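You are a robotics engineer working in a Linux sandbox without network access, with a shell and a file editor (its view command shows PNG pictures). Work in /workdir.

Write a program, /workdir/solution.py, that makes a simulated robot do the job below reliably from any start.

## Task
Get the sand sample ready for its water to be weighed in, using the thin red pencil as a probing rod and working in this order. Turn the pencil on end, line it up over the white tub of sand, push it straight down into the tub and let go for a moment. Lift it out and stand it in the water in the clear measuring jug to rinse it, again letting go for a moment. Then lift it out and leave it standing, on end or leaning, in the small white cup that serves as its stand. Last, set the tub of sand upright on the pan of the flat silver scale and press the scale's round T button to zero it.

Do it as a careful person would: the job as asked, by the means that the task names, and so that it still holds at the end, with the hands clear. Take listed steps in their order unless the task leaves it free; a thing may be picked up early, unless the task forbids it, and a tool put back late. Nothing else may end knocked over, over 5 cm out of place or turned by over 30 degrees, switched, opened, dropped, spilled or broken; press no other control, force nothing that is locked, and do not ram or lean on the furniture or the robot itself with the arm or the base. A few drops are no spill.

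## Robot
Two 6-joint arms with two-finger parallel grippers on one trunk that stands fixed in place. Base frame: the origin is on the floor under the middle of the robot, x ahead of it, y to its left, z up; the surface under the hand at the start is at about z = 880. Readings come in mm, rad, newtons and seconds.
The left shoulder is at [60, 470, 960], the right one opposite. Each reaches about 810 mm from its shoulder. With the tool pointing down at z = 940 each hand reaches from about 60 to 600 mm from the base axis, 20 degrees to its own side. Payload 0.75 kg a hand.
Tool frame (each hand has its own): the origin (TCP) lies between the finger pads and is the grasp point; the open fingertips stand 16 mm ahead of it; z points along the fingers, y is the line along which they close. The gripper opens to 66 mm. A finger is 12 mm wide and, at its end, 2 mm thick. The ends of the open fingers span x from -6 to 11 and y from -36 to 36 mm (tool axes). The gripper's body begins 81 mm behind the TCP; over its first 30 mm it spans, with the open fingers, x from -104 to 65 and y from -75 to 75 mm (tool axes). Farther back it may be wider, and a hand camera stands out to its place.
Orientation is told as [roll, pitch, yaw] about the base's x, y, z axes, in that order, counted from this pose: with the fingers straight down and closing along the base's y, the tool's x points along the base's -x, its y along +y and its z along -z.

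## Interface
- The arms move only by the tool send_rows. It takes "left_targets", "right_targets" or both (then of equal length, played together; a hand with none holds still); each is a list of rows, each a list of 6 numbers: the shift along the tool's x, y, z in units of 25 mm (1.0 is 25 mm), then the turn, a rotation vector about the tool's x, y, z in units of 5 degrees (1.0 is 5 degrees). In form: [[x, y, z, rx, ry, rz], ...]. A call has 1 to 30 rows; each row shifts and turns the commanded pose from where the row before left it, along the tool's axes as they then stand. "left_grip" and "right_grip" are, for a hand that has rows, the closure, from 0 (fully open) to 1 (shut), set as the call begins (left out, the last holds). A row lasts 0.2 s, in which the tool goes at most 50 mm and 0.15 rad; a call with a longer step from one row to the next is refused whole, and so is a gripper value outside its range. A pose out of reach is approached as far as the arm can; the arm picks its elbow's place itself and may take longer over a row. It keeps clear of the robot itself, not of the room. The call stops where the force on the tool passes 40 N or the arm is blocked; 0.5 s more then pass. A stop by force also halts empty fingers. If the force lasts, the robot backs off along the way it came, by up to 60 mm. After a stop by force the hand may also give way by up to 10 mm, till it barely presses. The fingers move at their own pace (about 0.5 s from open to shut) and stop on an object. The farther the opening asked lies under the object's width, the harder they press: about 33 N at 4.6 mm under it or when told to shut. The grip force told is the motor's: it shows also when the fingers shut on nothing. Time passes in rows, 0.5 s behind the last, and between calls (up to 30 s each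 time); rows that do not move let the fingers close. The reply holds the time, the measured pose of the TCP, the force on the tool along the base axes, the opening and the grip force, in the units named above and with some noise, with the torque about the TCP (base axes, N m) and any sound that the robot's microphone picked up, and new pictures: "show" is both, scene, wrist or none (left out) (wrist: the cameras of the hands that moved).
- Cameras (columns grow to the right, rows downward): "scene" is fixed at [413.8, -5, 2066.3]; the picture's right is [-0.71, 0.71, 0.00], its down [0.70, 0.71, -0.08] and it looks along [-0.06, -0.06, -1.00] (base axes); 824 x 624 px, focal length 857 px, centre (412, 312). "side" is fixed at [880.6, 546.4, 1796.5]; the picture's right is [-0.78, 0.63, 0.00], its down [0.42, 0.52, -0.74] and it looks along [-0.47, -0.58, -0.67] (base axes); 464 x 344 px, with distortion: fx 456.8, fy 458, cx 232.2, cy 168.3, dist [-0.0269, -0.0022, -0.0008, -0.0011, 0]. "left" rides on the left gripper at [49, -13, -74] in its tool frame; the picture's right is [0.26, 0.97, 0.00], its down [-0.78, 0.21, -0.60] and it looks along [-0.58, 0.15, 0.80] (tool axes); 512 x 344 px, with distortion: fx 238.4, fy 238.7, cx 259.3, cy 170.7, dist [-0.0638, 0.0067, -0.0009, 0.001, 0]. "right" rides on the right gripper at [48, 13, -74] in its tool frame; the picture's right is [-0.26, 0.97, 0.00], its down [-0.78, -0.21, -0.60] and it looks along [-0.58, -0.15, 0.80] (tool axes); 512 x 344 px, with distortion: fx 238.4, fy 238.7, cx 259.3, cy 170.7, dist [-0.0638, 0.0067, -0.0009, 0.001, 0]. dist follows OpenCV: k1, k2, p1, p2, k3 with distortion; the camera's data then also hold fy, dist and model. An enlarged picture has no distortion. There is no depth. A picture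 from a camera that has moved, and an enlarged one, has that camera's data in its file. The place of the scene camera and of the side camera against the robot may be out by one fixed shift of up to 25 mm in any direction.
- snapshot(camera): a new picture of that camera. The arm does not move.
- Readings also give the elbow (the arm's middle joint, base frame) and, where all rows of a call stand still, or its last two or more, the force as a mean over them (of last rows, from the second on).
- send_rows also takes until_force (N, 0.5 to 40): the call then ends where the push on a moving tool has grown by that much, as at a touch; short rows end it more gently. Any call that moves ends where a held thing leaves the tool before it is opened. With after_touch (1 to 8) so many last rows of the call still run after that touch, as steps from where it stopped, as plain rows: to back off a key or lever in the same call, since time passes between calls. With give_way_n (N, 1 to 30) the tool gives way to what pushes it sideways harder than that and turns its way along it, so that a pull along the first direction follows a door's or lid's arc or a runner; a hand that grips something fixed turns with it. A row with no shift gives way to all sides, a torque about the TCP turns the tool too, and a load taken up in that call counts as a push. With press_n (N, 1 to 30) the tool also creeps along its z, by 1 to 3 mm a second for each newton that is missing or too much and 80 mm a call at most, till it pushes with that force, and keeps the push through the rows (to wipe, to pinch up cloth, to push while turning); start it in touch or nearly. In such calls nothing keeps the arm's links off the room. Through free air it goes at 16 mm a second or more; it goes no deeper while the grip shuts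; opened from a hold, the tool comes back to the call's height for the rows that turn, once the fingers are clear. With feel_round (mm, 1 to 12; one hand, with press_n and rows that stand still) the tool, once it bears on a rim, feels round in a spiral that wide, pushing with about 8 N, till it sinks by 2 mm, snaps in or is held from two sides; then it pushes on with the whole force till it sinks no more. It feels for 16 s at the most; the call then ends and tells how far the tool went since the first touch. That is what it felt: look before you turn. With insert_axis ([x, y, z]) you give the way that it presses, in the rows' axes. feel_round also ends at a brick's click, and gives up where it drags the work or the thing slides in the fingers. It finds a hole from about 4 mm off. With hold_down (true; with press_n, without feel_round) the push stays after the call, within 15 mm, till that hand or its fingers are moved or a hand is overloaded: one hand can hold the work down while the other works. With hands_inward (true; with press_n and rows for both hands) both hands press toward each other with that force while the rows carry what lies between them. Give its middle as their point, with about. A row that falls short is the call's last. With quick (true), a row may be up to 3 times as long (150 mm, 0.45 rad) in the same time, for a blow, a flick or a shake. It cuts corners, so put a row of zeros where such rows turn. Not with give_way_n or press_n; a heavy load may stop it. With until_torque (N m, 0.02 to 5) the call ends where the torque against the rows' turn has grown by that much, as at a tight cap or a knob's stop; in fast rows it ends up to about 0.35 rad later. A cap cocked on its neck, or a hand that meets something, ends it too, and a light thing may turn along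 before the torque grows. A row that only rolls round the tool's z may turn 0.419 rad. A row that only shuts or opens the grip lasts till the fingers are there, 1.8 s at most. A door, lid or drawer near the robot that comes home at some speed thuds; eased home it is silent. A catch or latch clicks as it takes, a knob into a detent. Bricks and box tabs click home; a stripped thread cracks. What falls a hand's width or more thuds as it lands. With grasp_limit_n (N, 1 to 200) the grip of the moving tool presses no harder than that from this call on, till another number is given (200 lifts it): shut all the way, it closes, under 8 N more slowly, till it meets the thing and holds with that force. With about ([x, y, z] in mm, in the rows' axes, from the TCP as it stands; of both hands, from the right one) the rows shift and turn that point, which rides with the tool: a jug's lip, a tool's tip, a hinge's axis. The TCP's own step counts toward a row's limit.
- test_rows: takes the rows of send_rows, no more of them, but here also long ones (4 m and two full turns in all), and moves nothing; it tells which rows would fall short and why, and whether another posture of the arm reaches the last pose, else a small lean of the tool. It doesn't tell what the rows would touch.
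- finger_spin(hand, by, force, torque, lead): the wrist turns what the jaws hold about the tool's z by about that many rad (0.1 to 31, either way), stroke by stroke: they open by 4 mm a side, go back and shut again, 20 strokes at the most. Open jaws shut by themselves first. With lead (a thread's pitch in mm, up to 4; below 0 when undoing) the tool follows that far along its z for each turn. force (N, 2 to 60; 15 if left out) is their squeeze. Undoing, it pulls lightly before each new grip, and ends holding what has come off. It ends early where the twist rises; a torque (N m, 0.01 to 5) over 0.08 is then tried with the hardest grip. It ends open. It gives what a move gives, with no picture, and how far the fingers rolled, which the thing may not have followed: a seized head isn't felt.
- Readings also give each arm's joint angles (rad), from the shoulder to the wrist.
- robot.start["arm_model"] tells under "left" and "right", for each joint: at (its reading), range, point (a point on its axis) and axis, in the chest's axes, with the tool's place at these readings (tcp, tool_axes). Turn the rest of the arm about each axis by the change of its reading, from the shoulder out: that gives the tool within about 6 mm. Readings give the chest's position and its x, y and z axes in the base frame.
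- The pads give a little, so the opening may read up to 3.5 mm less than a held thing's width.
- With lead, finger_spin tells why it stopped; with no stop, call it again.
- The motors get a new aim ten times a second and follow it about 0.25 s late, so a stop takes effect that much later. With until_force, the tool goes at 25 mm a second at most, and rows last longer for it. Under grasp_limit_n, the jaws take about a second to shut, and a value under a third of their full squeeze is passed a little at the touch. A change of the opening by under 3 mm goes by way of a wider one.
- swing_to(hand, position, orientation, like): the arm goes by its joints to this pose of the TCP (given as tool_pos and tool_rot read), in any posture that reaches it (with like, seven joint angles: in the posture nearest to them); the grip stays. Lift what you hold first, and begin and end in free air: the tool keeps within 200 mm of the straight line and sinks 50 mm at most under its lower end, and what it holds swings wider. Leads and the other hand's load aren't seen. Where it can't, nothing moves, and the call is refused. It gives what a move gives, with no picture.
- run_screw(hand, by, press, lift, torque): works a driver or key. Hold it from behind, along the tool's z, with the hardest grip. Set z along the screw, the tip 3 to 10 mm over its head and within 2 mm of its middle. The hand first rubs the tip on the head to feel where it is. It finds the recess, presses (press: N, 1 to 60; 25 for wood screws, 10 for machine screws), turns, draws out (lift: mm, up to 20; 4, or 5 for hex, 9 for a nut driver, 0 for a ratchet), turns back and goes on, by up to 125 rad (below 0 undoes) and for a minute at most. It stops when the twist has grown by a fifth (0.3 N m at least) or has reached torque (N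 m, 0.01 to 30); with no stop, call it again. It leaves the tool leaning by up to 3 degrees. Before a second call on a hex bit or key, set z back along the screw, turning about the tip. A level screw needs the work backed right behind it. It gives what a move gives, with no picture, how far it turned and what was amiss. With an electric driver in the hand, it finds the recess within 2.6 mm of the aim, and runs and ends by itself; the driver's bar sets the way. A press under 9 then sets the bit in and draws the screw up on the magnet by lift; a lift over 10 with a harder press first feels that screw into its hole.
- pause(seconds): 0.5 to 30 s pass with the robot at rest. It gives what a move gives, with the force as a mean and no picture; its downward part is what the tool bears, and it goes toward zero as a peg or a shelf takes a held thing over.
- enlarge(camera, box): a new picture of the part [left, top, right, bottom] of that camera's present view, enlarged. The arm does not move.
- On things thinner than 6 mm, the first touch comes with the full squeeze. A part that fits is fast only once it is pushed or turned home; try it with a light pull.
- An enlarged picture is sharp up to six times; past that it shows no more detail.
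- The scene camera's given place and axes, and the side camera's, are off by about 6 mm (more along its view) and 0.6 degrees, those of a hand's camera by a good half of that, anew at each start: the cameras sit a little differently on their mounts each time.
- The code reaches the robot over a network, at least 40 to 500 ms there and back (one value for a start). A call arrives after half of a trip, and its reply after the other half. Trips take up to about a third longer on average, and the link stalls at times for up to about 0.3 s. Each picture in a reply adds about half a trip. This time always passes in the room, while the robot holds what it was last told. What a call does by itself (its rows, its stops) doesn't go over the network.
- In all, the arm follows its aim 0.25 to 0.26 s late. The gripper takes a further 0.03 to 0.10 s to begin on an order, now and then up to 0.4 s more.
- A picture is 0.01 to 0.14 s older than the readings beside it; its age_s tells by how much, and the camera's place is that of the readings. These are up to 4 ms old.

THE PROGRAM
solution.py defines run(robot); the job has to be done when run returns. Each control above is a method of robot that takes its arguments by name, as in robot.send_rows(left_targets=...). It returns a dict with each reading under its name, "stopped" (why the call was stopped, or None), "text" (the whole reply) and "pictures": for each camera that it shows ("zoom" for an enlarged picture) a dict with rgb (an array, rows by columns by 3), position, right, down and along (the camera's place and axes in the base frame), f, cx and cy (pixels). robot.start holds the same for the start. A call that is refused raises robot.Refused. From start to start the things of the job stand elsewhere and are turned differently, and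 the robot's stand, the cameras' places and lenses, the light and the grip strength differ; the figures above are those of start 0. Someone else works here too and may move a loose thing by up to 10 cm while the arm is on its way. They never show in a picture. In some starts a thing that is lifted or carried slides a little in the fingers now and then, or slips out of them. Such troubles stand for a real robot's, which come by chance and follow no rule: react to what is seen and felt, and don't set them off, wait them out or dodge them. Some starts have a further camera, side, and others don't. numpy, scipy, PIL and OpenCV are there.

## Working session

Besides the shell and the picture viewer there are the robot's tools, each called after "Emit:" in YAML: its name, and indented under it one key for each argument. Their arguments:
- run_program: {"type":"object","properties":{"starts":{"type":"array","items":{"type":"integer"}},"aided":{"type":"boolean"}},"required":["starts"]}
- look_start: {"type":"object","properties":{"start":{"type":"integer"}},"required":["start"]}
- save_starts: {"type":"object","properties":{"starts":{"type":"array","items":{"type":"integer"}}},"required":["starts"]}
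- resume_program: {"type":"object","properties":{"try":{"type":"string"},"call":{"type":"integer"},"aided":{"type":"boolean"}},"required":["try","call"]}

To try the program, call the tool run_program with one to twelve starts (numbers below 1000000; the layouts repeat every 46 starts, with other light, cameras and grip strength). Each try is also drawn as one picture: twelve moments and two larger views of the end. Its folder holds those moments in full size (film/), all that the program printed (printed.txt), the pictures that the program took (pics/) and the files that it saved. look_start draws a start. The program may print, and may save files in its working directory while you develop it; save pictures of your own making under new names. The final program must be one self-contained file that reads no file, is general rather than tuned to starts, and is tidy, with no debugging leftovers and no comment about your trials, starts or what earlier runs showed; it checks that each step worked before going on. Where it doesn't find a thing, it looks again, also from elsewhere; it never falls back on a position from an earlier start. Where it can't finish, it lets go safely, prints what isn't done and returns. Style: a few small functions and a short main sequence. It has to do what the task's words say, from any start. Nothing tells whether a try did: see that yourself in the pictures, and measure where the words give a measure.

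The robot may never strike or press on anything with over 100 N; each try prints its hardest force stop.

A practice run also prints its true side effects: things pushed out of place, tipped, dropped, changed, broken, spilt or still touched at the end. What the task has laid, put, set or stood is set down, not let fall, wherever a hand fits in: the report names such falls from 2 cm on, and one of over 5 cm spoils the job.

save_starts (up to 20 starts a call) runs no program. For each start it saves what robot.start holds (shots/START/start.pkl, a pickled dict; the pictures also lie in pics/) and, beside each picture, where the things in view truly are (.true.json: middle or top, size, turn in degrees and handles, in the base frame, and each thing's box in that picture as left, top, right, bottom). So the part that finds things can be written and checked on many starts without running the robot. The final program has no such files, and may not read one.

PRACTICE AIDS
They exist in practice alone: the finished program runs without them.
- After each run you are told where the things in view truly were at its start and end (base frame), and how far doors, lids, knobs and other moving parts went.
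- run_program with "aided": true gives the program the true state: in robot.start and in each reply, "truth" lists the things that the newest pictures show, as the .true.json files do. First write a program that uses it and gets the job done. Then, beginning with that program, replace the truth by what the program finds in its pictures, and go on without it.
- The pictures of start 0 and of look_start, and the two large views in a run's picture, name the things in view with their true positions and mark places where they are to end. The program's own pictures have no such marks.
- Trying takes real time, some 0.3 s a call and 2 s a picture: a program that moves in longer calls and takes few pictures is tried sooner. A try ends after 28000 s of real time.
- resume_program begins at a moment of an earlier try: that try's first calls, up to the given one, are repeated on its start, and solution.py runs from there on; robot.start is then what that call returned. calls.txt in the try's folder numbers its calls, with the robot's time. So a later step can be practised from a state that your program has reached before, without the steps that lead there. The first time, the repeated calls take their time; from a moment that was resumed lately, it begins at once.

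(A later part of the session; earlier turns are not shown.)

```bash
cd /workdir; cat src/4_plan.py src/5_job.py
```

```text
# ---------------------------------------------------------------- planning

PAD, TIP = 2.5, 18                  # the fingers' middle line along the tool's x, and their end along its z
RINSING_SIDE = np.array([60, 470, 0])
CARRY = 42                          # how high over the bench the tub is carried
SPINS = turn(Z, np.arange(0, 360, 10))
PENCIL_BODY = np.array([[0, 0, along, 4] for along in np.linspace(0, PENCIL - 4, 15)])
TUB_BODY = np.array([[*origin(spin @ move([32, 0, z])), 28] for spin in SPINS[::4] for z in (908, 940)])


def hand_body(*widths):
    """Spheres (x, y, z, radius) that fill the hand, with the fingers at each of these openings."""
    spheres = []
    for width, back in itertools.product(widths, (0, 4, 9, 16, 25, 35, 47, 61, 77)):
        half, radius = 6 + back / 3, min(1 + back / 5, 13)
        for x, side in itertools.product((radius - half, 0, half - radius), (-1, 1)):
            spheres.append([PAD + x, side * (width / 2 + radius), TIP - 1 - back, radius])
    spheres += [[x, y, -96, 20] for x in (-16, 16) for y in range(-60, 61, 24)]
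    spheres += [[-72, 0, -110, 32], [-92, 0, -110, 32], [-85, 0, -130, 32], [53, -13, -89, 19], [53, 13, -89, 19]]
    return np.array(spheres + [[0, 0, z, 52] for z in (-130, -165, -200)])


def held(hold, body):
    """The spheres of a held thing in the tool's axes."""
    return np.column_stack([placed(np.linalg.inv(hold), body[:, :3]), body[:, 3]])


def clearance(poses, body, obstacles):
    """The least gap between the body at each pose and the bench or the obstacles."""
    x, y, z = np.moveaxis(placed(poses, body[:, :3]), -1, 0).astype(np.float32)
    gap = z - (BENCH - 6)
    for middle_x, middle_y, inner, outer, low, top in np.float32(obstacles):
        radius = np.sqrt((x - middle_x) ** 2 + (y - middle_y) ** 2)
        a, b = np.maximum(inner - radius, radius - outer), np.maximum(low - z, z - top)
        gap = np.minimum(gap, np.where((a > 0) & (b > 0), np.sqrt(a * a + b * b), np.maximum(a, b)))
    return (gap - body[:, 3]).min(-1)


def path_cost(arm, path, body, obstacles, shares=(0.35, 0.7, 1)):
    """The cost of each of many paths through the given poses: infinite where it is not reached or not clear."""
    path = np.array([path[0]] + [blend(a, b, share) for a, b in zip(path, path[1:]) for share in shares])
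    q = arm.joints(path)
    room = slack(q).min(0)
    fine = (room > 4) & (abs(np.diff(q, axis=0)) < 45).all((0, -1))
    gap = np.zeros(room.shape)
    gap[fine] = clearance(path[:, fine], body, obstacles).min(0)
    return np.where(gap > 1, 60 / np.maximum(room, 1) + 25 / np.clip(gap, 1, 20), np.inf)


def cheapest(options, aim):
    """The rest of the option (cost, ...) that costs least."""
    cost, *choice = min(options, key=lambda option: option[0], default=[np.inf])
    if cost == np.inf:
        raise Trouble(f"there is no clear way to {aim}")
    return choice


def backed_off(poses):
    return move(25 * Z) @ poses @ move(-45 * Z)


def lifted_out(bench, arm, poses, hold, vessel):
    """The poses moved so that the pencil's foot hangs over the vessel; far ones are reached by leaning it."""
    if vessel is None:
        return move(110 * Z + 40 * unit(arm.shoulder - origin(poses))) @ poses
    mouth = bench.place(vessel) + (vessel.rim + 24) * Z
    return tipped(move(mouth - origin(poses @ np.linalg.inv(hold))) @ poses, mouth, arm.shoulder - mouth,
                  0 if vessel is TUB else 18)


def straightened(pose, hold):
    """The tool's pose with the pencil's last four degrees of lean taken out."""
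    pencil = pose @ np.linalg.inv(hold)
    return tipped(pose, origin(pencil), pencil[:3, 2], -4)


def pencil_holds(source, target):
    """Ways to hold the pencil (the tool in its axes), each with its cost."""
    def hold(along, angle, depth, roll):
        return move(along * Z) @ turn(Y, 180 - angle) @ turn(Z, roll) @ move([-PAD, 0, -depth])

    alongs = (152, 158, 143, 130, 118) if source is JUG else (140, 150, 128, 116)
    alongs = (152, 155, 158, 143) if target is JUG else alongs
    angles, best = ((30, 45, 60, 75, 15), 40) if source else ((78, 90, 65, 102, 114), 78)
    for (rank, along), angle, roll in itertools.product(enumerate(alongs), angles, (180, 0)):
        depth = 11 if source else TIP - 4 + 5 / abs(np.tan(np.radians(angle)))
        yield hold(along, angle, depth, roll), abs(angle - best) / 20 + rank + 2 * (roll == 0)


def stand_options(bench, arm, hold, vessel):
    """Tool poses that leave the pencil leaning toward the arm in the vessel, and their costs.

    In the jug the lean is small and clear of the spout: a flatter pencil slides down under the rim.
    """
    middle = bench.place(vessel) + FOOT * Z
    toward = bearing(RINSING_SIDE - middle) + (np.arange(-20, 21, 20) if vessel is TUB else np.arange(-80, 81, 20))
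    if vessel is JUG:
        toward = toward[np.cos(np.radians(toward - bearing(bench.things[JUG][:3, 0]))) > -0.5]
    offsets = np.array({TUB: [0], JUG: [27], CUP: [0, -12]}[vessel])[:, None]
    leans = 4 if vessel is TUB else 1 + np.degrees(np.arctan2(vessel.radius - 6 - offsets, vessel.rim - FOOT))
    pencils = move(middle) @ turn(Z, toward) @ move(offsets[..., None] * X) @ turn(Y, leans)
    poses = (pencils[..., None, :, :] @ SPINS @ hold).reshape(-1, 4, 4)
    path = [backed_off(poses), poses, lifted_out(bench, arm, poses, hold, vessel)]
    return poses, path_cost(arm, path, hand_body(6, 18, AJAR), bench.obstacles([vessel, bench.pencil_in])) + 5 * abs(poses[:, 2, 1])


def plan_pick(bench, arms, target):
    """The arm, and the tool's pose in the pencil's axes, that best serve to bring the pencil to the target."""
    source, options = bench.pencil_in, [(np.inf,)]
    for arm, (hold, cost) in itertools.product(arms, pencil_holds(source, target)):
        holds = (SPINS if source else turn(Z, [bearing(-bench.pencil[2, :2])])) @ hold
        picks = bench.pencil @ holds
        path = [backed_off(picks), picks, lifted_out(bench, arm, picks, holds, source)]
        costs = cost + path_cost(arm, path, hand_body(6, 18, AJAR), bench.obstacles([source])) + 3 * abs(picks[:, 2, 1])
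        if costs.min() < min(option[0] for option in options):
            stands, standing = stand_options(bench, arm, hold, target)
            swing = abs(arm.joints(picks)[:, None] - arm.joints(stands)).max(-1) / 100
            costs = costs + (standing + swing).min(1)
            options.append((costs.min(), arm, holds[costs.argmin()]))
    return cheapest(options, f"take the pencil to the {target.name}")


def plan_stand(bench, arm, vessel):
    poses, costs = stand_options(bench, arm, arm.hold, vessel)
    swing = abs(arm.joints(lifted_out(bench, arm, poses, arm.hold, vessel)) - arm.q).max(-1) / 30
    return cheapest(zip(costs + swing, poses), f"stand the pencil in the {vessel.name}")[0]


def plan_watch(bench, arm, other, point):
    """Joint angles that let the arm's camera see the point, if possible side-on to the other hand."""
    sides, ranges, heights = np.reshape(np.meshgrid(range(-70, 71, 10), (290, 340, 400), (1090, 1130)), (3, -1))
    around_point = move(point * [1, 1, 0]) @ turn(Z, bearing(arm.shoulder - point) + sides)
    places = origin(around_point @ move(np.outer(ranges, X) + np.outer(heights, Z)))
    poses = pointing(places, point, -Z) @ turn(Y, 20)
    head_on = 1 - abs(unit(places - point) @ other.pose[:3, 1])
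    q, body = arm.joints(poses), hand_body(OPEN) + [0, 0, 0, 35]
    costs = path_cost(arm, [poses], body, bench.obstacles() + other.tubes) + ranges / 100 + 5 * head_on
    costs += np.maximum(abs(q[:, 0]) - 80, 0) + abs(sides) / 70 + 0.5 * RANDOM.random(len(q))
    return cheapest(zip(costs, q), "look from the side")[0]


def carry_path(poses, ends, side):
    """The way of the tub from one pose to another: up, over with a bend to one side, and down."""
    start, end = (move((CARRY - lift) * Z) @ p for p, lift in ((poses, 0), (ends, PAN - BENCH)))
    return [start, move(side * unit(np.cross(Z, origin(end) - origin(start)))) @ blend(start, end, 0.5), end]


def wall_holds(tilt, roll):
    """Holds all round the tub's wall: the fingers lean with it, and their sunk part lies evenly on its curve."""
    along, depth = 24 * np.tan(np.radians(tilt)), 30 - abs(tilt) / 8
    hold = move([0, 55, TUB.rim]) @ turn(X, -7) @ move([along, 0, -depth]) @ turn(Y, 180 - tilt)
    return SPINS @ hold @ turn(Z, roll) @ move([-PAD, 0, -TIP])


def plan_tub(bench, arms):
    """The arm, its hold on the tub's wall, its pose from the pan's middle at the end, and the bend of the way."""
    options = [(np.inf,)]
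    tub, pan = move(bench.place(TUB)), move(bench.place(SCALE) + (PAN - BENCH) * Z)
    for short, tilt, arm, roll in itertools.product((0, 12, 24), (0, 20, -20, 35, -35, 45, -45, 55, -55), arms, (0, 180)):
        cost, holds = short / 12 + abs(tilt) / 15 + (roll == 180), wall_holds(tilt, roll)
        finals = move(short * unit((arm.shoulder - origin(pan)) * [1, 1, 0])) @ holds
        taking, putting = (path_cost(arm, [move(55 * Z) @ poses, poses], hand_body(48), tubes) for poses, tubes in
                           ((tub @ holds, bench.obstacles([TUB])), (pan @ finals, bench.obstacles(carried=TUB))))
        i, j = np.nonzero(np.isfinite(taking[:, None] + putting) & (SPINS[:, :3, 0] @ SPINS[:, :3, 0].T > 0.49))
        body = np.vstack([hand_body(6), held(holds[0], TUB_BODY)])
        for side in (0, -60, 60, -120, 120) if len(i) and cost < min(option[0] for option in options) else ():
            path = carry_path(tub @ holds[i], pan @ finals[j], side)
            costs = (cost + abs(side) / 100 + taking[i] + putting[j] + length(twist(path[0], path[2])) / 60
                     + path_cost(arm, path, body, bench.obstacles([SCALE], TUB), np.arange(1, 7) / 6))
            options.append((costs.min(), arm, holds[i[costs.argmin()]], finals[j[costs.argmin()]], side))
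    return cheapest(options, "carry the tub to the scale")


def plan_press(bench, arms):
    """The arm, and the pose in the scale's axes that sets its shut fingertips on the button."""
    options = []
    for arm, tilt in itertools.product(arms, (10, 20, 30, 40)):
        poses = move(BUTTON) @ SPINS @ turn(Y, 180 - tilt) @ move([-PAD - 4, 0, -TIP])
        path = [move(lift * Z) @ bench.things[SCALE] @ poses for lift in (60, 0)]
        options += zip(path_cost(arm, path, hand_body(24), bench.obstacles([SCALE])) + tilt / 15, [arm] * len(poses), poses)
    return cheapest(options, "press the button")


# ---------------------------------------------------------------- the job

def park(bench, arms):
    for arm in arms:
        arm.travel(PARKED, bench.obstacles())


def watch(bench, helper, arm, thing):
    """A picture of the thing from the side, taken by the free hand."""
    helper.travel(plan_watch(bench, helper, arm, bench.place(thing) + thing.rim * Z), bench.obstacles() + arm.tubes)
    return helper.look(bench)


def take_pencil(bench, arms, arm, hold):
    park(bench, set(arms) - {arm})
    arm.travel(arm.joints(backed_off(bench.pencil @ hold)), bench.obstacles())
    bench.check_pencil(arm.look(bench))
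    arm.grip(AJAR, 0.2)
    arm.line(blend(backed_off(bench.pencil @ hold), bench.pencil @ hold, 0.65))
    arm.settle()
    bench.check_pencil(arm.look(bench))
    if bench.pencil_in:
        arm.line(bench.pencil @ hold, 5)
        arm.settle(1)
    else:
        arm.line(move(-4 * Z) @ bench.pencil @ hold, 5)
        arm.ease()
    arm.take(bench.pencil, PENCIL_BODY, 8)
    source, bench.pencil_in, bench.stood_in = bench.pencil_in, None, None
    arm.lift(lifted_out(bench, arm, arm.pose, arm.hold, source))


def check_hold(bench, arm, helper, vessel):
    """See where the vessel is and how the pencil now sits in the fingers."""
    views = [watch(bench, helper, arm, vessel), arm.look(bench), bench.closeup(vessel)]
    if arm.width < 1:
        raise Trouble("the pencil has slipped out")
    arm.carry(fit_held(views, arm.pose, arm.hold), PENCIL_BODY)
    bench.check(vessel, views)


def line_up(bench, arm, helper, vessel):
    """Bring the pencil's foot over the vessel. Returns the pose that the pencil is to have in it."""
    for checked in (False, True):
        goal = plan_stand(bench, arm, vessel)
        over = lifted_out(bench, arm, straightened(goal, arm.hold), arm.hold, vessel)
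        arm.travel(arm.joints(over), bench.obstacles([vessel]) + helper.tubes)
        arm.settle(3)
        if not checked:
            check_hold(bench, arm, helper, vessel)
    return goal


def stand_pencil(bench, arm, helper, vessel):
    """Lower the pencil to the vessel's floor, lean it, let go and see that it stands."""
    goal = line_up(bench, arm, helper, vessel)
    over, straight = arm.pose, straightened(goal, arm.hold)
    bench.check(vessel, [helper.look(bench), bench.closeup(vessel)])
    arm.line(move(12 * Z) @ straight)
    arm.look(bench)
    arm.line(move(8 * Z) @ straight)
    arm.settle()
    arm.line(move(-Z) @ straight, 4)
    arm.line(move(-Z) @ goal, 4)
    arm.ease()
    if arm.width < 1:
        raise Trouble("the pencil has slipped out")
    arm.let_go(OPEN if vessel is TUB else AJAR)
    bench.stood_in = vessel
    arm.line(over if vessel is TUB else backed_off(arm.pose), 25)
    arm.grip(OPEN, 4 if vessel is TUB else 1)
    view = watch(bench, helper, arm, vessel)
    park(bench, [helper, arm])
    overview = bench.overview()
    bench.survey([overview])
    bench.find_pencil([view, overview], [vessel])


def move_pencil(bench, arms, vessel):
    """Stand the pencil in the vessel. Where no one hold leads there, it is first stood anew in the tub."""
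    for _ in range(4):
        if bench.pencil_in is bench.stood_in is vessel:
            return
        target = vessel
        if all(arm.hold is None for arm in arms):
            try:
                plan = plan_pick(bench, arms, vessel)
            except Trouble:
                target = JUG if vessel is CUP else TUB
                plan = plan_pick(bench, arms, target)
            take_pencil(bench, arms, *plan)
        stand_pencil(bench, *sorted(arms, key=lambda arm: arm.hold is None), target)
    raise Trouble(f"the pencil leans out of the way to the {vessel.name}")


def set_down(arm, pose):
    arm.line(move(15 * Z) @ pose)
    arm.settle(3)
    arm.line(move(-8 * Z) @ pose, 4)
    arm.ease()
    arm.let_go(48)
    arm.line(move(55 * Z) @ pose)
    arm.let_go()


def tub_on_pan(bench):
    return length((bench.place(TUB) - bench.place(SCALE))[:2]) < 36


def move_tub(bench, arms):
    if tub_on_pan(bench):
        return
    arm, hold, final, side = plan_tub(bench, arms)
    helper, = set(arms) - {arm}
    arm.travel(arm.joints(move(bench.place(TUB) + 55 * Z) @ hold), bench.obstacles())
    arm.grip(48, 0.2)
    bench.check(TUB, [watch(bench, helper, arm, TUB), arm.look(bench), bench.closeup(TUB)])
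    park(bench, [helper])
    arm.line(move(bench.place(TUB) + 38 * Z) @ hold)
    arm.settle()
    bench.check(TUB, [arm.look(bench), bench.closeup(TUB)])
    pick = move(bench.place(TUB)) @ hold
    arm.line(pick, 8)
    arm.take(move(bench.place(TUB)), TUB_BODY, 18)
    for pose in carry_path(pick, move(bench.place(SCALE) + (PAN - BENCH) * Z) @ final, side):
        arm.lift(pose)
        arm.settle(4)
    bench.check(SCALE, [arm.look(bench), bench.closeup(SCALE)])
    set_down(arm, move(bench.place(SCALE) + (PAN - BENCH) * Z) @ final)
    bench.things[TUB] = move(bench.place(SCALE) + (PAN - BENCH) * Z)
    look_round(bench, arms)
    if not tub_on_pan(bench):
        raise Trouble("the tub is not on the pan")


def zero_scale(bench, arms):
    move_pencil(bench, arms, CUP)
    move_tub(bench, arms)
    arm, press = plan_press(bench, arms)
    arm.travel(arm.joints(move(50 * Z) @ bench.things[SCALE] @ press), bench.obstacles())
    bench.check(SCALE, [arm.look(bench), bench.closeup(SCALE)])
    press = bench.things[SCALE] @ press
    arm.grip(0)
    arm.line(move(15 * Z) @ press)
    arm.settle()
    arm.line(move(-8 * Z) @ press, 4)
    arm.line(move(50 * Z) @ press, 20)
    arm.let_go()
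    near = arm.look(bench)
    park(bench, arms)
    if not (bench.shows_zero(bench.closeup(SCALE)) or bench.shows_zero(near)):
        raise Trouble("the scale does not show zero")


def put_back(arm):
    *way, end = arm.way_back
    for pose in way:
        arm.line(pose)
    set_down(arm, end)


def withdraw(bench, arm):
    """Get the hand clear. It keeps the pencil, but puts the tub back."""
    if arm.hold is None or arm.width < 1:
        arm.let_go(np.clip(arm.width, AJAR, OPEN))
        if origin(arm.pose)[2] < 1100:
            arm.line(move(45 * Z) @ arm.pose @ move(-20 * Z))
        arm.let_go()
    elif len(arm.load) == len(TUB_BODY):
        put_back(arm)
    else:
        foot = origin(arm.pose @ np.linalg.inv(arm.hold))
        for vessel in VESSELS:
            if length((foot - bench.place(vessel))[:2]) < vessel.radius and foot[2] < vessel.rim + 10:
                arm.line(lifted_out(bench, arm, arm.pose, arm.hold, vessel))


def give_up(bench, arm):
    withdraw(bench, arm)
    if arm.hold is not None:
        arm.travel(arm.joints(arm.way_back[0]), bench.obstacles())
        put_back(arm)
    park(bench, [arm])


def look_round(bench, arms):
    """Find all things anew from above or, failing that, with the help of the free hands' cameras."""
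    def find_all(views):
        bench.survey(views)
        if len(free) == len(arms):
            bench.find_pencil(views, [None, *VESSELS])

    free = [arm for arm in arms if arm.hold is None]
    park(bench, arms)
    try:
        find_all([bench.overview()])
    except Trouble:
        find_all([arm.learn(bench, *shot) for arm in free for shot in arm.sightings(bench)] + [bench.overview()])


def get_ready(bench, arms):
    park(bench, arms)
    bench.learn()
    for arm in arms:
        arm.calibrate(bench)
    look_round(bench, arms)


def run(robot):
    bench, arms = Bench(robot), [Arm(robot, side) for side in ("left", "right")]
    todo = [("finding the things", get_ready), ("probing the sand", move_pencil, TUB),
            ("rinsing the pencil", move_pencil, JUG), ("standing the pencil in its cup", move_pencil, CUP),
            ("setting the tub on the scale", move_tub), ("zeroing the scale", zero_scale)]
    troubles, lost = 0, False
    while todo and troubles < 8:
        name, step, *details = todo[0]
        try:
            if lost and step is not get_ready:
                for arm in arms:
                    with suppress(Trouble):
                        withdraw(bench, arm)
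                look_round(bench, arms)
            lost = False
            step(bench, arms, *details)
            print("Done:", todo.pop(0)[0])
        except (Trouble, robot.Refused) as trouble:
            print(f"While {name}: {trouble}")
            troubles, lost = troubles + 1, True
    if todo:
        for arm in arms:
            with suppress(Trouble, robot.Refused):
                give_up(bench, arm)
        print("Not done:", ", ".join(name for name, *_ in todo))
```

```bash
cd /workdir; cat dev/log.py; cat dev/sum.py; cat dev/offline.py; cat dev/o1.py; cat dev/exp6.py; cat dev/tail0.py
```

```text
# ======== dev logging
import pickle,time,traceback,builtins
np.set_printoptions(suppress=True,precision=1,linewidth=170)
ARMS=[]; OUT=open('out.txt','w'); TR={}; ST=dict(calls=0,clock=0,bench=None,pics=0)
def say(*a): builtins.print(f"[{ST['calls']} {ST['clock']:.0f}s]",*a,file=OUT,flush=True)
def print(*a): builtins.print(*a); say('##',*a)
NAMES={TUB:'sand tub',JUG:'measuring jug',CUP:'dosing cup',SCALE:'kitchen scale pan'}
class Spy:
    def __init__(s,r): s.r=r; s.start=r.start; s.Refused=r.Refused; s.note(r.start)
    def note(s,r):
        for x in r.get('truth',[]):
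            o=TR.get(x['name']); k='centre' if 'centre' in x else 'top'
            if o and x['name']!='pencil' and k in x and length(np.subtract(o[k],x[k]))>3: say('   truth moved',x['name'],o[k],'->',x[k]) if not any(len(a.load)==len(TUB_BODY) for a in ARMS) else 0
            if o and x['name']=='pencil' and length(np.subtract(o[k],x[k]))>15 and not any(a.hold is not None for a in ARMS): say('   pencil moved',o[k],'->',x[k],[origin(a.pose) for a in ARMS])
            TR[x['name']]=x
        ST['clock']=r.get('clock',ST['clock'])
    def __getattr__(s,n):
        def f(**k):
            r=getattr(s.r,n)(**k); ST['calls']+=1; s.note(r)
            if r.get('stopped'): say('   STOP',r['stopped'])
            return r
        return f
def true_place(k):
    t=TR[NAMES[k]]
    if k is SCALE: return np.array(t['top'])*[1,1,0]
    return origin(move(np.array(t['centre'])*[1,1,0])@turn(Z,t['yaw'])@move(-14.7*X*(k is JUG)))
def offs(p):
    "scene frame minus true frame, near p"
    A=ST.get('A'); return np.r_[np.r_[p[:2],1]@A,0] if A is not None else np.zeros(3)
def tp(P):
    lean=np.degrees(np.arccos(np.clip(P[2,2],-1,1))); c=origin(P@move(82*Z)); s=f"c{c} lean {lean:.0f} az {bearing(P[:3,2]):.0f}"
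    if 'pencil' in TR:
        t=TR['pencil']; lo,hi=t['foot_top_z']; tl=np.degrees(np.arccos(np.clip((hi-lo-8)/164,0,1)))
        s+=f" | err {c-offs(c)-t['centre']} true lean {tl:.0f} az {(t['yaw'])%360-180:.0f} lo {lo:.0f}"
    return s
def wrapf(o,n,after,before=None):
    f=o[n] if isinstance(o,dict) else getattr(o,n)
    def g(*a,**k):
        if before: before(*a,**k)
        r=f(*a,**k)
        if after: after(r,*a,**k)
        return r
    o.__setitem__(n,g) if isinstance(o,dict) else setattr(o,n,g)
def draw(name,views,pts):
    ims=[]
    for v in views:
        u=v.pixels(pts); im=v.rgb
        if im.shape[1]>600:
            c=np.clip(u.mean(0)-[256,172],0,np.array(im.shape[1::-1])-[512,344]).astype(int); im=im[c[1]:c[1]+344,c[0]:c[0]+512]; u=u-c
        im=cv2.resize(im,None,fx=1.5,fy=1.5,interpolation=cv2.INTER_CUBIC)
        for p in u*1.5: 
            if abs(p).max()<3000: cv2.circle(im,tuple(int(x) for x in p),1,(0,255,255),-1)
        ims.append(im)
    cv2.imwrite(f"v{ST['calls']:03d}_{name}.jpg",np.hstack(ims)[...,::-1])
G=globals()
wrapf(Arm,'__init__',lambda r,a,*k:ARMS.append(a))
def a_survey(r,b,v):
    ST['bench']=b
    if 'A' not in ST and all(n in TR for n in NAMES.values()):
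        P=np.array([b.place(k)[:2] for k in NAMES]); T=np.array([true_place(k)[:2] for k in NAMES]); z=P@[1,1j]; w=(P-T)@[1,1j]
        c=np.linalg.lstsq(np.c_[z,np.ones(4)],w,rcond=None)[0]; ST['A']=np.array([[c[0].real,c[0].imag],[-c[0].imag,c[0].real],[c[1].real,c[1].imag]])
    say('survey',*[f"{k.name}{b.place(k)}" for k in b.things],'jugyaw %.0f'%bearing(b.things[JUG][:3,0]),TR.get(NAMES[JUG],{}).get('yaw'),'sunk %.1f'%b.sunk)
wrapf(Bench,'survey',a_survey)
def b_learn(a,b,v,q): ST['pre']=a.pose_at(q),len(a.sights)
def a_learn(r,a,b,v,q):
    p,n=ST['pre']; P=a.pose_at(q); say('  learn',a.side,origin(P)-origin(p),'%.1fdeg'%length(twist(p,P)),'' if len(a.sights)>n else 'NO MATCH',a.errors if len(a.sights)==3 else '')
wrapf(Arm,'learn',a_learn,b_learn)
wrapf(G,'mount_camera',lambda r,v,c,m:say('mount',origin(r)-origin(c)))
def pack(v): return dict(jpg=cv2.imencode('.png',v.rgb)[1],pose=v.pose,focal=v.focal,centre=v.centre,dist=v.dist)
def dump(name,views,**k): pickle.dump(dict(views=[pack(v) for v in views],truth=dict(TR),A=ST.get('A'),**k),open(f"d{ST['calls']:03d}_{name}.pkl",'wb'))
wrapf(G,'fit_held',None,lambda views,tool,hold:dump('held',views,tool=tool,hold=hold))
wrapf(G,'plan_watch',lambda r,b,a,o,p:say('  watch',a.side,r.round(),'side-on %.2f'%abs(unit(origin(a.pose_at(r))-p)@o.pose[:3,1])))
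def a_fo(r,views,k,places,lift=0):
    ST.setdefault('fo',[]).append(f"{origin(r[0])[:2]} {r[1]:.2f}")
wrapf(G,'fit_outline',a_fo)
_check=Bench.check
def check(b,k,views):
    ST['fo']=[]; old=b.place(k).copy()
    try: _check(b,k,views)
    finally:
        say('  check',k.name,ST['fo'],'shift',b.place(k)-old,'err',b.place(k)-offs(b.place(k))-true_place(k) if NAMES[k] in TR else '','yaw %.0f'%bearing(b.things[k][:3,0]))
        draw(k.name,views,placed(b.things[k],OUTLINES[k][0]))
Bench.check=check
def a_fp(r,views,guesses,spread,doubt=None,axes=np.eye(4)):
    if r[1]<0.16 and spread[0]==3: return
    e=placed(axes,r[0]); P=pointing(*e,X+.1*Y); say('  fit_pencil %.2f'%r[1],[round(float(pencil_match([v],e[None],2.5)[0]),2) for v in views],tp(P))
    draw('pencil%d'%len(ST.setdefault('n',[])),views,placed(P,np.outer([0,40,80,120,146,159,168],Z))); ST['n'].append(0)
wrapf(G,'fit_pencil',a_fp)
tl=lambda T:int(np.degrees(np.arccos(np.clip(-T[2,2],-1,1))))
wrapf(G,'plan_pick',lambda r,b,arms,t:say('PICK for',t.name,r[0].side,'al',tl(r[1]),'u' if r[1][2,0]>0 else 'd','s%.0f'%placed(r[1],np.array([[PAD,0,9]]))[0,2],'tilt',tl(b.pencil@r[1])))
wrapf(G,'plan_stand',lambda r,b,a,v:say('STAND',v.name,'tilt',tl(r),'q',a.joints(r).round(),'az %.0f'%bearing((r@np.linalg.inv(a.hold))[:3,2])))
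wrapf(G,'plan_tub',lambda r,b,arms:say('TUB',r[0].side,'tilt',tl(r[1]),'side',r[3],'short',origin(r[2]@np.linalg.inv(r[1]))))
wrapf(Arm,'grip',lambda r,a,w,*k:say('  grip',a.side,w,'->',a.width,'tcp',origin(a.pose)))
wrapf(Arm,'carry',lambda r,a,h,b:say('  hold',origin(np.linalg.inv(h)@move(151*Z)) if len(b)==15 else origin(h),'al',tl(h),'ytilt %.1f'%np.degrees(h[2,1]),'w',a.width))
wrapf(Arm,'settle',lambda r,a,*k:say('  settle',origin(a.pose)-origin(a.pose_at(a.q)),'w',a.width))
wrapf(Arm,'ease',None,lambda a:say('  ease at',origin(a.pose),'short',origin(a.pose)-origin(a.pose_at(a.q)),'F',a.reply[a.side+'_wrist_force'],tp(a.pose@np.linalg.inv(a.hold)) if len(a.load)==15 else TR['sand tub']['foot_top_z'] if len(a.load) else ''))
def a_disp(r,v,s):
    z=ST.setdefault('zero',r); say('  zero %.2f'%cv2.matchTemplate(r,z[10:-10,10:-10],cv2.TM_CCOEFF_NORMED).max()); cv2.imwrite(f"zero{ST['calls']}.png",np.uint8(np.exp(np.hstack([z,r]))-10))
wrapf(G,'display',a_disp)
_run=run
def run(robot):
    try: _run(Spy(robot))
    except Exception: say(traceback.format_exc()); builtins.print('CRASH')
    say('end cpu %.0f'%time.process_time())
import sys,glob,re,numpy as np
for d in sorted(glob.glob(f'/workdir/runs/{sys.argv[1]}*'),key=lambda d:int(d.split('start')[1])):
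    L=open(d+'/out.txt').read().split('\n'); o=[]; lm=0; nm=0; nl=0
    for i,l in enumerate(L):
        t=re.sub(r'^\[(\d+) \d+s\]\s*','',l); c=re.match(r'\[(\d+)',l); c=c and c[1]
        if t.startswith('survey') and not o: m=re.search(r'jugyaw (\S+) (\S+)',t); o.append(f"yaw{(float(m[1])-float(m[2])+180)%360-180:+.0f}")
        elif t.startswith('PICK'): o.append('| '+t.split(' ',2)[2].replace('al ','a').replace('tilt ','t').replace('left','L').replace('right','R'))
        elif t.startswith('TUB'): o.append('| '+' '.join(t.split()[:6]))
        elif t.startswith('ease') and 'lean' in t:
            m=re.search(r'err \[(.*?)\].* lo (\d+)',t); e=np.array(m[1].split(),float); o.append(f"e{np.linalg.norm(e[:2]):.0f},{e[2]:.0f} lo{m[2]}")
        elif t.startswith('ease') and t.endswith('.0]'): o.append('lo'+t.split('[')[-1][:3])
        elif t.startswith('grip') and ' 0 -> ' in t: o.append('w'+t.split()[4])
        elif t.startswith('## Done') and ('probing' in t or 'rinsing' in t or 'cup' in t):
            m=re.search(r'err \[(.*?)\] true lean (\d+) az (\S+)',L[i-1]); 
            if m: o.append(f"rest{m[2]}@{m[3]} e{np.linalg.norm(np.array(m[1].split(),float)):.0f}")
        elif t.startswith('## While') or t.startswith('## Not') or t.startswith('STOP') or 'Error' in t: o.append(f'\n   !![{c}] '+t[:120]+'\n  ')
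        elif t.startswith('truth moved') or t.startswith('pencil moved'):
            v=re.findall(r'\[([-\d., ]+)\]',t); dd=np.linalg.norm(np.subtract(eval(v[0]),eval(v[1])))
            if dd>(50 if 'pencil' in t else 3): o.append(f"<{c}:{t.split('[')[0].replace('truth moved','').strip()} {dd:.0f}>")
        elif t.startswith('learn'):
            nl+=1; nm+='NO' in t
            if nl>6: lm=max(lm,np.linalg.norm(np.array(re.search(r'\[(.*?)\]',t)[1].split(),float)))
        elif t.startswith('zero') and o: o.append('z'+t.split()[1])
        elif t.startswith('end'): o.append(f'learnmax{lm:.0f} nomatch{nm} {l}')
    print(d.split('/')[-1],' '.join(o))
exec(open('dev/common.py').read())
for f in('2b_scene','3_arm','4_plan','5_job'): exec(open(f'src/{f}.py').read())
class Fake:
    def __init__(s,n): s.start=start(n)
    def enlarge(s,camera,box):
        p=dict(s.start['pictures']['scene']); x0,y0,x1,y1=box; k=824/(x1-x0)
        p['rgb']=cv2.resize(p['rgb'][y0:y1,x0:x1],(824,624),interpolation=cv2.INTER_CUBIC); p['f']*=k; p['cx']=(p['cx']-x0)*k; p['cy']=(p['cy']-y0)*k
        return {'pictures':{'zoom':p}}
def wrap(a): return (a+180)%360-180
def true_bench(n):
    t=truth(n); b=Bench.__new__(Bench); b.things={}; b.pencil_in=None
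    for k,name in((TUB,'sand tub'),(CUP,'dosing cup'),(JUG,'measuring jug')):
        b.things[k]=move(np.array(t[name]['centre'])*[1,1,0])@turn(Z,t[name]['yaw'])@move(-14.7*X*(k is JUG))
    b.things[SCALE]=move(np.array(t['kitchen scale pan']['top'])*[1,1,0])
    m=t.get('mixing bowl',{'centre':[640,460]})['centre']; b.mixer=[[m[0]+x,m[1],-99,110,BENCH,1300] for x in(10,140)]
    T=move(t['pencil']['centre'])@turn(Z,t['pencil']['yaw']); b.pencil=pointing(origin(T@move(82*X)),origin(T),-Z)
    return b,t
exec(open('dev/offline.py').read())
for n in eval(sys.argv[1]):
    b,t=true_bench(n); f=Fake(n); arms=[Arm(f,s) for s in('left','right')]; out=[]; t0=time.time()
    for a in arms: a.q=PARKED
    tilt=lambda T:int(np.degrees(np.arccos(np.clip(-T[2,2],-1,1))))
    try:
        for v in VESSELS:
            a,h=plan_pick(b,arms,v); a.q=a.joints(lifted_out(b,a,b.pencil@h,h,b.pencil_in)); a.hold=h; pk=b.pencil@h; b.pencil_in=None
            g=plan_stand(b,a,v); P=g@np.linalg.inv(h); c=stand_options(b,a,h,v)[1].min()
            out.append(f"{a.side[0]} al{tilt(h)}{'u' if h[2,0]>0 else 'd'} s{placed(h,np.array([[PAD,0,9]]))[0,2]:.0f} t{tilt(pk)}>{tilt(g)} c{c:.1f}")
            if v is TUB: P=tipped(P,origin(P),P[:3,2],30)
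            b.pencil,b.pencil_in=pointing(origin(P),origin(P@move(Z)),-Z),v
            plan_watch(b,arms[a.side=="left"],a,b.place(v)+v.rim*Z)
        a,h,fin,side=plan_tub(b,arms); out.append(f"{a.side[0]} t{tilt(h)}{'u' if h[2,0]>0 else 'd'} side{side} turn{length(twist(h,fin)):.0f} short{length(origin(fin@np.linalg.inv(h))):.0f}")
        for v in(TUB,SCALE): plan_watch(b,arms[a.side=="left"],a,b.place(v)+v.rim*Z)
        b.things[TUB]=move(b.place(SCALE)+18*Z); a,p=plan_press(b,arms); out.append(f"{a.side[0]} t{tilt(p)}")
    except Trouble as e: out.append('!! '+str(e))
    print(n,' | '.join(out),f'{time.time()-t0:.0f}s',flush=True)

def whold(tilt,depth,along,r=55,lean=7):
    hold = move([0, r, TUB.rim]) @ turn(X, -lean) @ move([np.sign(tilt)*along, 0, -depth]) @ turn(Y, 180 - tilt)
    return SPINS @ hold @ move([-PAD, 0, -TIP])
def tubtruth():
    t=TR['sand tub']; return np.array(t['centre']),t.get('tilt',0),t['foot_top_z']
def _run(robot):
    bench, arms = Bench(robot), [Arm(robot, side) for side in ("left", "right")]
    get_ready(bench,arms); arm=arms[1]; home=bench.place(TUB).copy(); first=True
    for tilt,depth,along in TRIALS:
        p=true_place(TUB); p=p+offs(p); bench.things[TUB]=move(p)
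        holds=np.vstack([whold(s*tilt,depth,along) for s in(1,-1)]); poses=move(p)@holds
        c=path_cost(arm,[move(55*Z)@poses,poses],hand_body(44),bench.obstacles([TUB]))+length(arm.joints(poses)-arm.q)/300+(poses[:,:2,2]@unit((p-arm.shoulder)[:2])<-.01)*3+(origin(holds)[:,0]>10)*2
        if not np.isfinite(c.min()): say('T',tilt,depth,along,'no way'); continue
        hold=holds[c.argmin()]; pick=move(p)@hold
        try:
            arm.travel(arm.joints(move(55*Z)@pick),bench.obstacles()); arm.grip(44,.2)
            if first: arm.look(bench); first=False
            arm.line(move(30*Z)@pick); arm.settle(); arm.line(pick,8); c0=tubtruth(); arm.take(move(p),TUB_BODY,25); c1=tubtruth(); w1=arm.width; h=origin(arm.hold)
            arm.line(move(CARRY*Z)@pick); arm.settle(4); w2=arm.width; c2=tubtruth()
            arm.line(move(CARRY*Z+[-40,-70,0])@pick); arm.line(move(CARRY*Z+home-p)@pick); c3=tubtruth(); w3=arm.width; dz=c3[0][2]-c0[0][2]-(origin(arm.pose)[2]-h[2])
            set_down(arm,move(home)@hold)
            say('T',tilt,depth,along,'shut: w',w1,'moved',c1[0]-c0[0],'| lifted w',w2,'tilt',c2[1],'| carried w',w3,'tilt',c3[1],'ext',c3[2][1]-c3[2][0],'sag %.0f'%dz,'| end',tubtruth()[0]+offs(p)-home-923*Z)
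        except Trouble as e:
            say('T',tilt,depth,along,e); arm.let_go(44); arm.line(move(55*Z)@pick)
cur=lambda t:9*np.tan(np.radians(t+15))
TRIALS=[(t,d,round(a)) for t in(0,20,35,45,55) for d in (25-t/6,32-t/6,40-t/6) for a in ({0} if t==0 else (cur(t)*d/(25-t/6),cur(t)*d/(25-t/6)*.6))]
TRIALS=[(t if t else 0.01,round(d),a) for t,d,a in TRIALS]
import pickle,time
np.set_printoptions(suppress=True,precision=1,linewidth=170)
OUT=open('out.txt','w')
def say(*a): print(*a,file=OUT,flush=True)
TR={}
def note(r): TR.update({x['name']:x for x in r.get('truth',[])})
def offset(bench): return origin(bench.things[SCALE])-np.array(TR['kitchen scale pan']['top'])*[1,1,0]
def true_pencil(bench,r,floor=None):
    note(r); p=TR['pencil']; lo,hi=p['foot_top_z']; c=np.array(p['centre'])+offset(bench)
    lean=90 if hi<892 else np.degrees(np.arccos(np.clip((hi-lo-8)/164,0,1)))
    return leaning(c,p['yaw']+180,lean)@move(-82*Z)
def keep(name,bench,arms,**k):
    strip=lambda o:{a:b for a,b in o.__dict__.items() if a not in('robot','things')}
    pickle.dump((strip(bench),{tuple(t) if t!=SCALE else t:p for t,p in bench.things.items()},[strip(a) for a in arms],k,TR),open(name,'wb'))
def restore(name,robot):
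    b,things,as_,k,tr=pickle.load(open(name,'rb')); TR.update(tr); bench=Bench.__new__(Bench); bench.__dict__.update(b,robot=robot)
    bench.things={t:things[t if t==SCALE else tuple(t)] for t in OUTLINES}; arms=[]
    for d in as_: a=Arm.__new__(Arm); a.__dict__.update(d,robot=robot); arms.append(a)
    return bench,arms,k
```

```bash
cd /workdir; ls runs/025_start22; cat runs/025_start22/out.txt | head -90; sed -n 70,100p runs/025_start22/calls.txt | cut -c1-200
```

```text
calls.txt
d041_held.pkl
d079_held.pkl
film
film.png
out.txt
pics
printed.txt
solution.py
v026_pencil0.jpg
v028_pencil1.jpg
v028_pencil2.jpg
v032_pencil3.jpg
v032_pencil4.jpg
v041_pencil5.jpg
v041_tub.jpg
v044_tub.jpg
v062_pencil6.jpg
v064_pencil7.jpg
v067_pencil8.jpg
v079_jug.jpg
v079_pencil9.jpg
v082_jug.jpg
v102_pencil10.jpg
v110_pencil11.jpg
v110_pencil12.jpg
v118_pencil13.jpg
v118_pencil14.jpg
v126_pencil15.jpg
v126_pencil16.jpg
v134_pencil17.jpg
v134_pencil18.jpg
v142_pencil19.jpg
v142_pencil20.jpg
v150_pencil21.jpg
v150_pencil22.jpg
v158_pencil23.jpg
v158_pencil24.jpg
zero6.png
[6 4s]   zero 1.00
[14 34s] mount [-2.5  3.9  3.1]
[14 34s]   learn left [-3.2 10.8  1.9] 2.7deg  
[14 34s]   learn left [ 1.7 -0.3 -0.4] 0.5deg  
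[14 34s]   learn left [-0.1  0.  -0.6] 0.1deg  [ 6.1  9.   2.2  0.2  0.1 -0.  -0.1  0.1 -0.1 -1.   2.4  0.6]
[22 63s] mount [ 0.4  2.7 -3.3]
[22 63s]   learn right [-5.6  1.1 -0.1] 1.3deg  
[22 63s]   learn right [0.8 0.8 1. ] 0.6deg  
[22 63s]   learn right [ 1.9 -2.4  2.3] 0.8deg  [-2.   6.1 -0.7  0.2 -0.4 -0.2 -0.3 -0.1  0.7  0.2  0.5 -1.2]
[26 63s] survey scale[ 673.7 -136.4    0. ] tub[451.6 -57.6   0. ] cup[634.1  54.    0. ] jug[707.8 179.2   0. ] jugyaw -179 -179.0 sunk 5.5
[26 63s]   fit_pencil 0.79 [0.82] c[363.3 256.  884. ] lean 90 az -83 | err [-2.6  1.7  0. ] true lean 90 az -83 lo 880
[26 63s] ## Done: finding the things
[26 63s] PICK for tub left al 78 u s141 tilt 12
[28 77s]   learn left [ 0.3 -0.8  0.1] 0.3deg  
[28 77s]   fit_pencil 0.80 [0.82, 0.83] c[363.1 256.  884. ] lean 90 az -83 | err [-2.8  1.7  0. ] true lean 90 az -83 lo 880
[28 77s]   fit_pencil 0.81 [0.83] c[363.  256.2 884. ] lean 90 az -83 | err [-2.9  1.9  0. ] true lean 90 az -83 lo 880
[29 79s]   grip left 30 -> 30.0 tcp [374.3 186.1 968.2]
[31 81s]   settle [-0.1 -0.1 -1. ] w 30.0
[32 82s]   learn left [-0.  -0.1 -0.7] 0.1deg  
[32 82s]   fit_pencil 0.80 [0.82, 0.83, 0.83] c[363.1 256.1 884. ] lean 90 az -83 | err [-2.8  1.8  0. ] true lean 90 az -83 lo 880
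[32 82s]   fit_pencil 0.81 [0.83] c[362.9 256.5 884. ] lean 90 az -83 | err [-3.1  2.2 -0. ] true lean 90 az -83 lo 880
[33 85s]   ease at [369.7 197.1 898.4] short [-0.4 -0.7  3.1] F [4.9, -6.5, 13.4] 
[35 88s]   grip left 0 -> 6.5 tcp [369.3 196.9 898.8]
[35 88s]   hold [12.2 -0.8 12.5] al 78 ytilt 0.6 w 6.5
[36 91s] STAND tub tilt 81 q [-38. -43.  65. -95.  52. -69.] az 107
[37 95s]   settle [0.4 2.3 1.1] w 6.5
[37 95s]   watch right [  70. -115.  106.  -23.   65.   38.] side-on 0.67
[39 100s]   learn right [-1.   0.   0.8] 0.4deg  
[40 102s]   learn left [-0.2 -0.  -0. ] 0.1deg  
[41 102s]   fit_pencil 0.59 [0.75, 0.73, 0.42] c[ 452.   -54.9 1073. ] lean 0 az 10 | err [-1.2 -0.9 -2. ] true lean 0 az -120 lo 989
[41 102s]   hold [12.1 -0.4 11.5] al 77 ytilt -0.1 w 6.5
[41 102s]   check tub ['[451.2 -57.9] 0.47', '[451.2 -57.9] 0.47'] shift [-0.5 -0.3  0. ] err [-1.1  0.1  0. ] yaw 0
[41 102s] STAND tub tilt 81 q [-38. -43.  64. -95.  52. -68.] az 107
[42 106s]   settle [0.6 0.9 0.6] w 6.5
[43 107s]   learn right [ 0.3 -0.4  0.5] 0.1deg  
[44 107s]   check tub ['[451.  -58.4] 0.59', '[451.  -58.4] 0.59'] shift [-0.2 -0.5  0. ] err [-1.2 -0.4  0. ] yaw 0
[46 112s]   learn left [0.7 0.2 0.3] 0.1deg  
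[48 114s]   settle [-0.6 -0.5 -1.3] w 6.5
[50 117s]   ease at [ 450.7  -33.5 1027.4] short [1.9 1.1 1. ] F [15.9, -14.3, -3.6] c[451.6 -51.2 968.8] lean 4 az 108 | err [ 0.3 -1.1 -1.2] true lean 0 az 116 lo 884
[52 120s]   grip left 66 -> 65.4 tcp [ 451.6  -33.  1026.4]
[53 120s]    pencil moved [454.0, -45.0, 969.0] -> [451.0, -17.0, 957.0] [array([ 451.6,  -33. , 1026.4]), array([ 217.2, -229.4, 1129.7])]
[54 126s]   grip left 66 -> 65.4 tcp [ 451.1  -42.8 1139.9]
[54 126s]   watch right [  71. -115.  106.  -24.   64.   39.] side-on 0.66
[56 129s]   learn right [0.1 0.  0.3] 0.0deg  
[62 139s] survey scale[ 673.7 -136.4    0. ] tub[452.3 -57.7   0. ] cup[634.1  54.    0. ] jug[707.8 179.2   0. ] jugyaw -179 -179.0 sunk 5.5
[62 139s]   fit_pencil 0.64 [0.59, 0.81] c[446.9 -13.8 955.1] lean 34 az 97 | err [-0.8 -0.8 -1.9] true lean 31 az 98 lo 883
[62 139s] ## Done: probing the sand
[62 139s] PICK for jug left al 45 u s159 tilt 78
[64 149s]   learn left [-0.8  0.5  0.1] 0.1deg  
[64 149s]   fit_pencil 0.53 [0.59, 0.81, 0.39] c[446.9 -13.8 955.2] lean 34 az 97 | err [-0.9 -0.8 -0.8] true lean 31 az 98 lo 882
[65 151s]   grip left 30 -> 29.8 tcp [ 434.    83.2 1050. ]
[66 153s]   settle [ 0.3  1.2 -0.1] w 29.8
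[67 154s]   learn left [0.1 0.1 0. ] 0.0deg  
[67 154s]   fit_pencil 0.49 [0.59, 0.81, 0.38, 0.39] c[446.9 -13.7 955.1] lean 34 az 97 | err [-0.9 -0.7 -0.9] true lean 31 az 98 lo 882
[72 160s]   settle [-1.  -0.5 -0.5] w 29.8
[73 162s]   grip left 0 -> 6.1 tcp [ 439.6   38.3 1017.1]
[73 162s]   hold [-1.5 -0.8 15. ] al 44 ytilt -0.2 w 6.1
[74 164s] STAND jug tilt 53 q [ -20.  -50.   56.  -33.   37. -125.] az 176
[75 168s]   settle [-1.6 -1.1 -0.6] w 6.1
[75 168s]   watch right [ 33. -64.  61.  25.  45. -31.] side-on 0.81
[77 173s]   learn right [-0.7 -0.4 -0.4] 0.4deg  
[78 175s]   learn left [ 0.2 -0.3 -0.2] 0.1deg  
[79 175s]   fit_pencil 0.56 [0.7, 0.25, 0.83] c[ 673.9  187.9 1121.3] lean 25 az 162 | err [ 1.4  1.  -1.7] true lean 22 az 162 lo 1043
[79 175s]   hold [-1.9 -0.6 16.5] al 44 ytilt 0.1 w 6.1
[79 175s]   check jug ['[707.6 179.5] 0.29', '[707.7 179.5] 0.29'] shift [-0.2  0.3  0. ] err [-0.4 -0.4  0. ] yaw -179
[79 175s] STAND jug tilt 49 q [ -23.  -47.   49.  -23.   40. -134.] az -164
[80 179s]   settle [-1.5 -2.3 -0.7] w 6.1
[81 180s]   learn right [-0.1  0.2  0.2] 0.0deg  
[82 180s]   check jug ['[708.  179.2] 0.33', '[708.  179.2] 0.33'] shift [ 0.4 -0.3  0. ] err [-0.  -0.6  0. ] yaw -179
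[84 186s]   learn left [ 0.  -0.5  0.5] 0.1deg  
[88 190s]   settle [-0.7 -0.3  0.2] w 6.1
[90 193s]   ease at [ 644.2  173.6 1047.3] short [1.9 2.8 1.6] F [24.8, -8.9, 4.2] c[667.4 170.9 967.9] lean 12 az -163 | err [ 1.1 -0.2 -1.1] true lean 9 az -158 lo 884
[92 194s]    pencil moved [669.0, 171.0, 972.0] -> [700.0, 148.0, 964.0] [array([ 644.4,  175. , 1049.5]), array([ 513.4,  -98.3, 1131.7])]
[92 196s]   grip left 30 -> 30.3 tcp [ 644.6  175.4 1049.5]
[93 196s]    pencil moved [700.0, 148.0, 964.0] -> [708.0, 168.0, 955.0] [array([ 644.6,  175.4, 1049.5]), array([ 513.4,  -98.3, 1131.7])]
[94 199s]   grip left 66 -> 65.8 tcp [ 619.1  199.9 1103.8]
[94 199s]   watch right [ 54. -56.  58. -29.  34.  36.] side-on 0.91
[96 204s]   learn right [-0.8  0.1  1.1] 0.2deg  
[102 215s] survey scale[ 673.7 -136.4    0. ] tub[451.3 -60.2   0. ] cup[634.1  54.    0. ] jug[708.1 175.4   0. ] jugyaw 177 178.0 sunk 5.5
[102 215s]   fit_pencil 0.62 [0.56, 0.8] c[705.7 170.4 954.4] lean 36 az -37 | err [-0.5  1.8 -0.6] true lean 32 az -36 lo 882
[102 215s] ## Done: rinsing the pencil
[102 215s] ## While standing the pencil in its cup: there is no clear way to take the pencil to the jug
[103 220s]   grip left 65.8 -> 65.8 tcp [ 278.6  473.6 1159.6]
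[104 222s]   grip left 66 -> 65.8 tcp [ 278.4  473.8 1159.5]
[105 223s]   grip right 65.9 -> 65.9 tcp [ 272.8 -468.2 1156.3]
[106 224s]   grip right 66 -> 65.9 tcp [ 272.7 -468.2 1156.3]
[110 224s] survey scale[ 673.7 -136.4    0. ] tub[451.3 -60.2   0. ] cup[634.1  54.    0. ] jug[708.1 175.3   0. ] jugyaw 177 178.0 sunk 5.5
[110 224s]   fit_pencil 0.27 [0.29] c[ 380.2 -230.7  884. ] lean 90 az 89 | err [-322.2 -403.9  -71. ] true lean 32 az -36 lo 882
[110 224s]   fit_pencil 0.77 [0.8] c[705.9 170.3 953.1] lean 36 az -36 | err [-0.3  1.7 -1.9] true lean 32 az -36 lo 882
[110 224s] ## While standing the pencil in its cup: there is no clear way to take the pencil to the jug
70 158.3 s send_rows
71 159.2 s send_rows
72 160.2 s send_rows
73 161.9 s send_rows
74 164.5 s send_rows
75 167.9 s send_rows
76 171.7 s send_rows
77 172.8 s send_rows
78 174.6 s send_rows
79 175.4 s enlarge
80 178.6 s send_rows
81 179.8 s send_rows
82 180.7 s enlarge
83 184.5 s send_rows
84 185.7 s send_rows
85 187.4 s send_rows
86 188.4 s send_rows
87 189.4 s send_rows
88 190.3 s send_rows
89 191.7 s send_rows
90 193.3 s send_rows
91 194.3 s send_rows
92 195.8 s send_rows
93 197.2 s send_rows
94 199.2 s send_rows
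95 203.1 s send_rows
96 204.3 s send_rows
97 209.1 s send_rows
98 215.3 s send_rows
99 215.5 s enlarge
100 215.9 s enlarge
```

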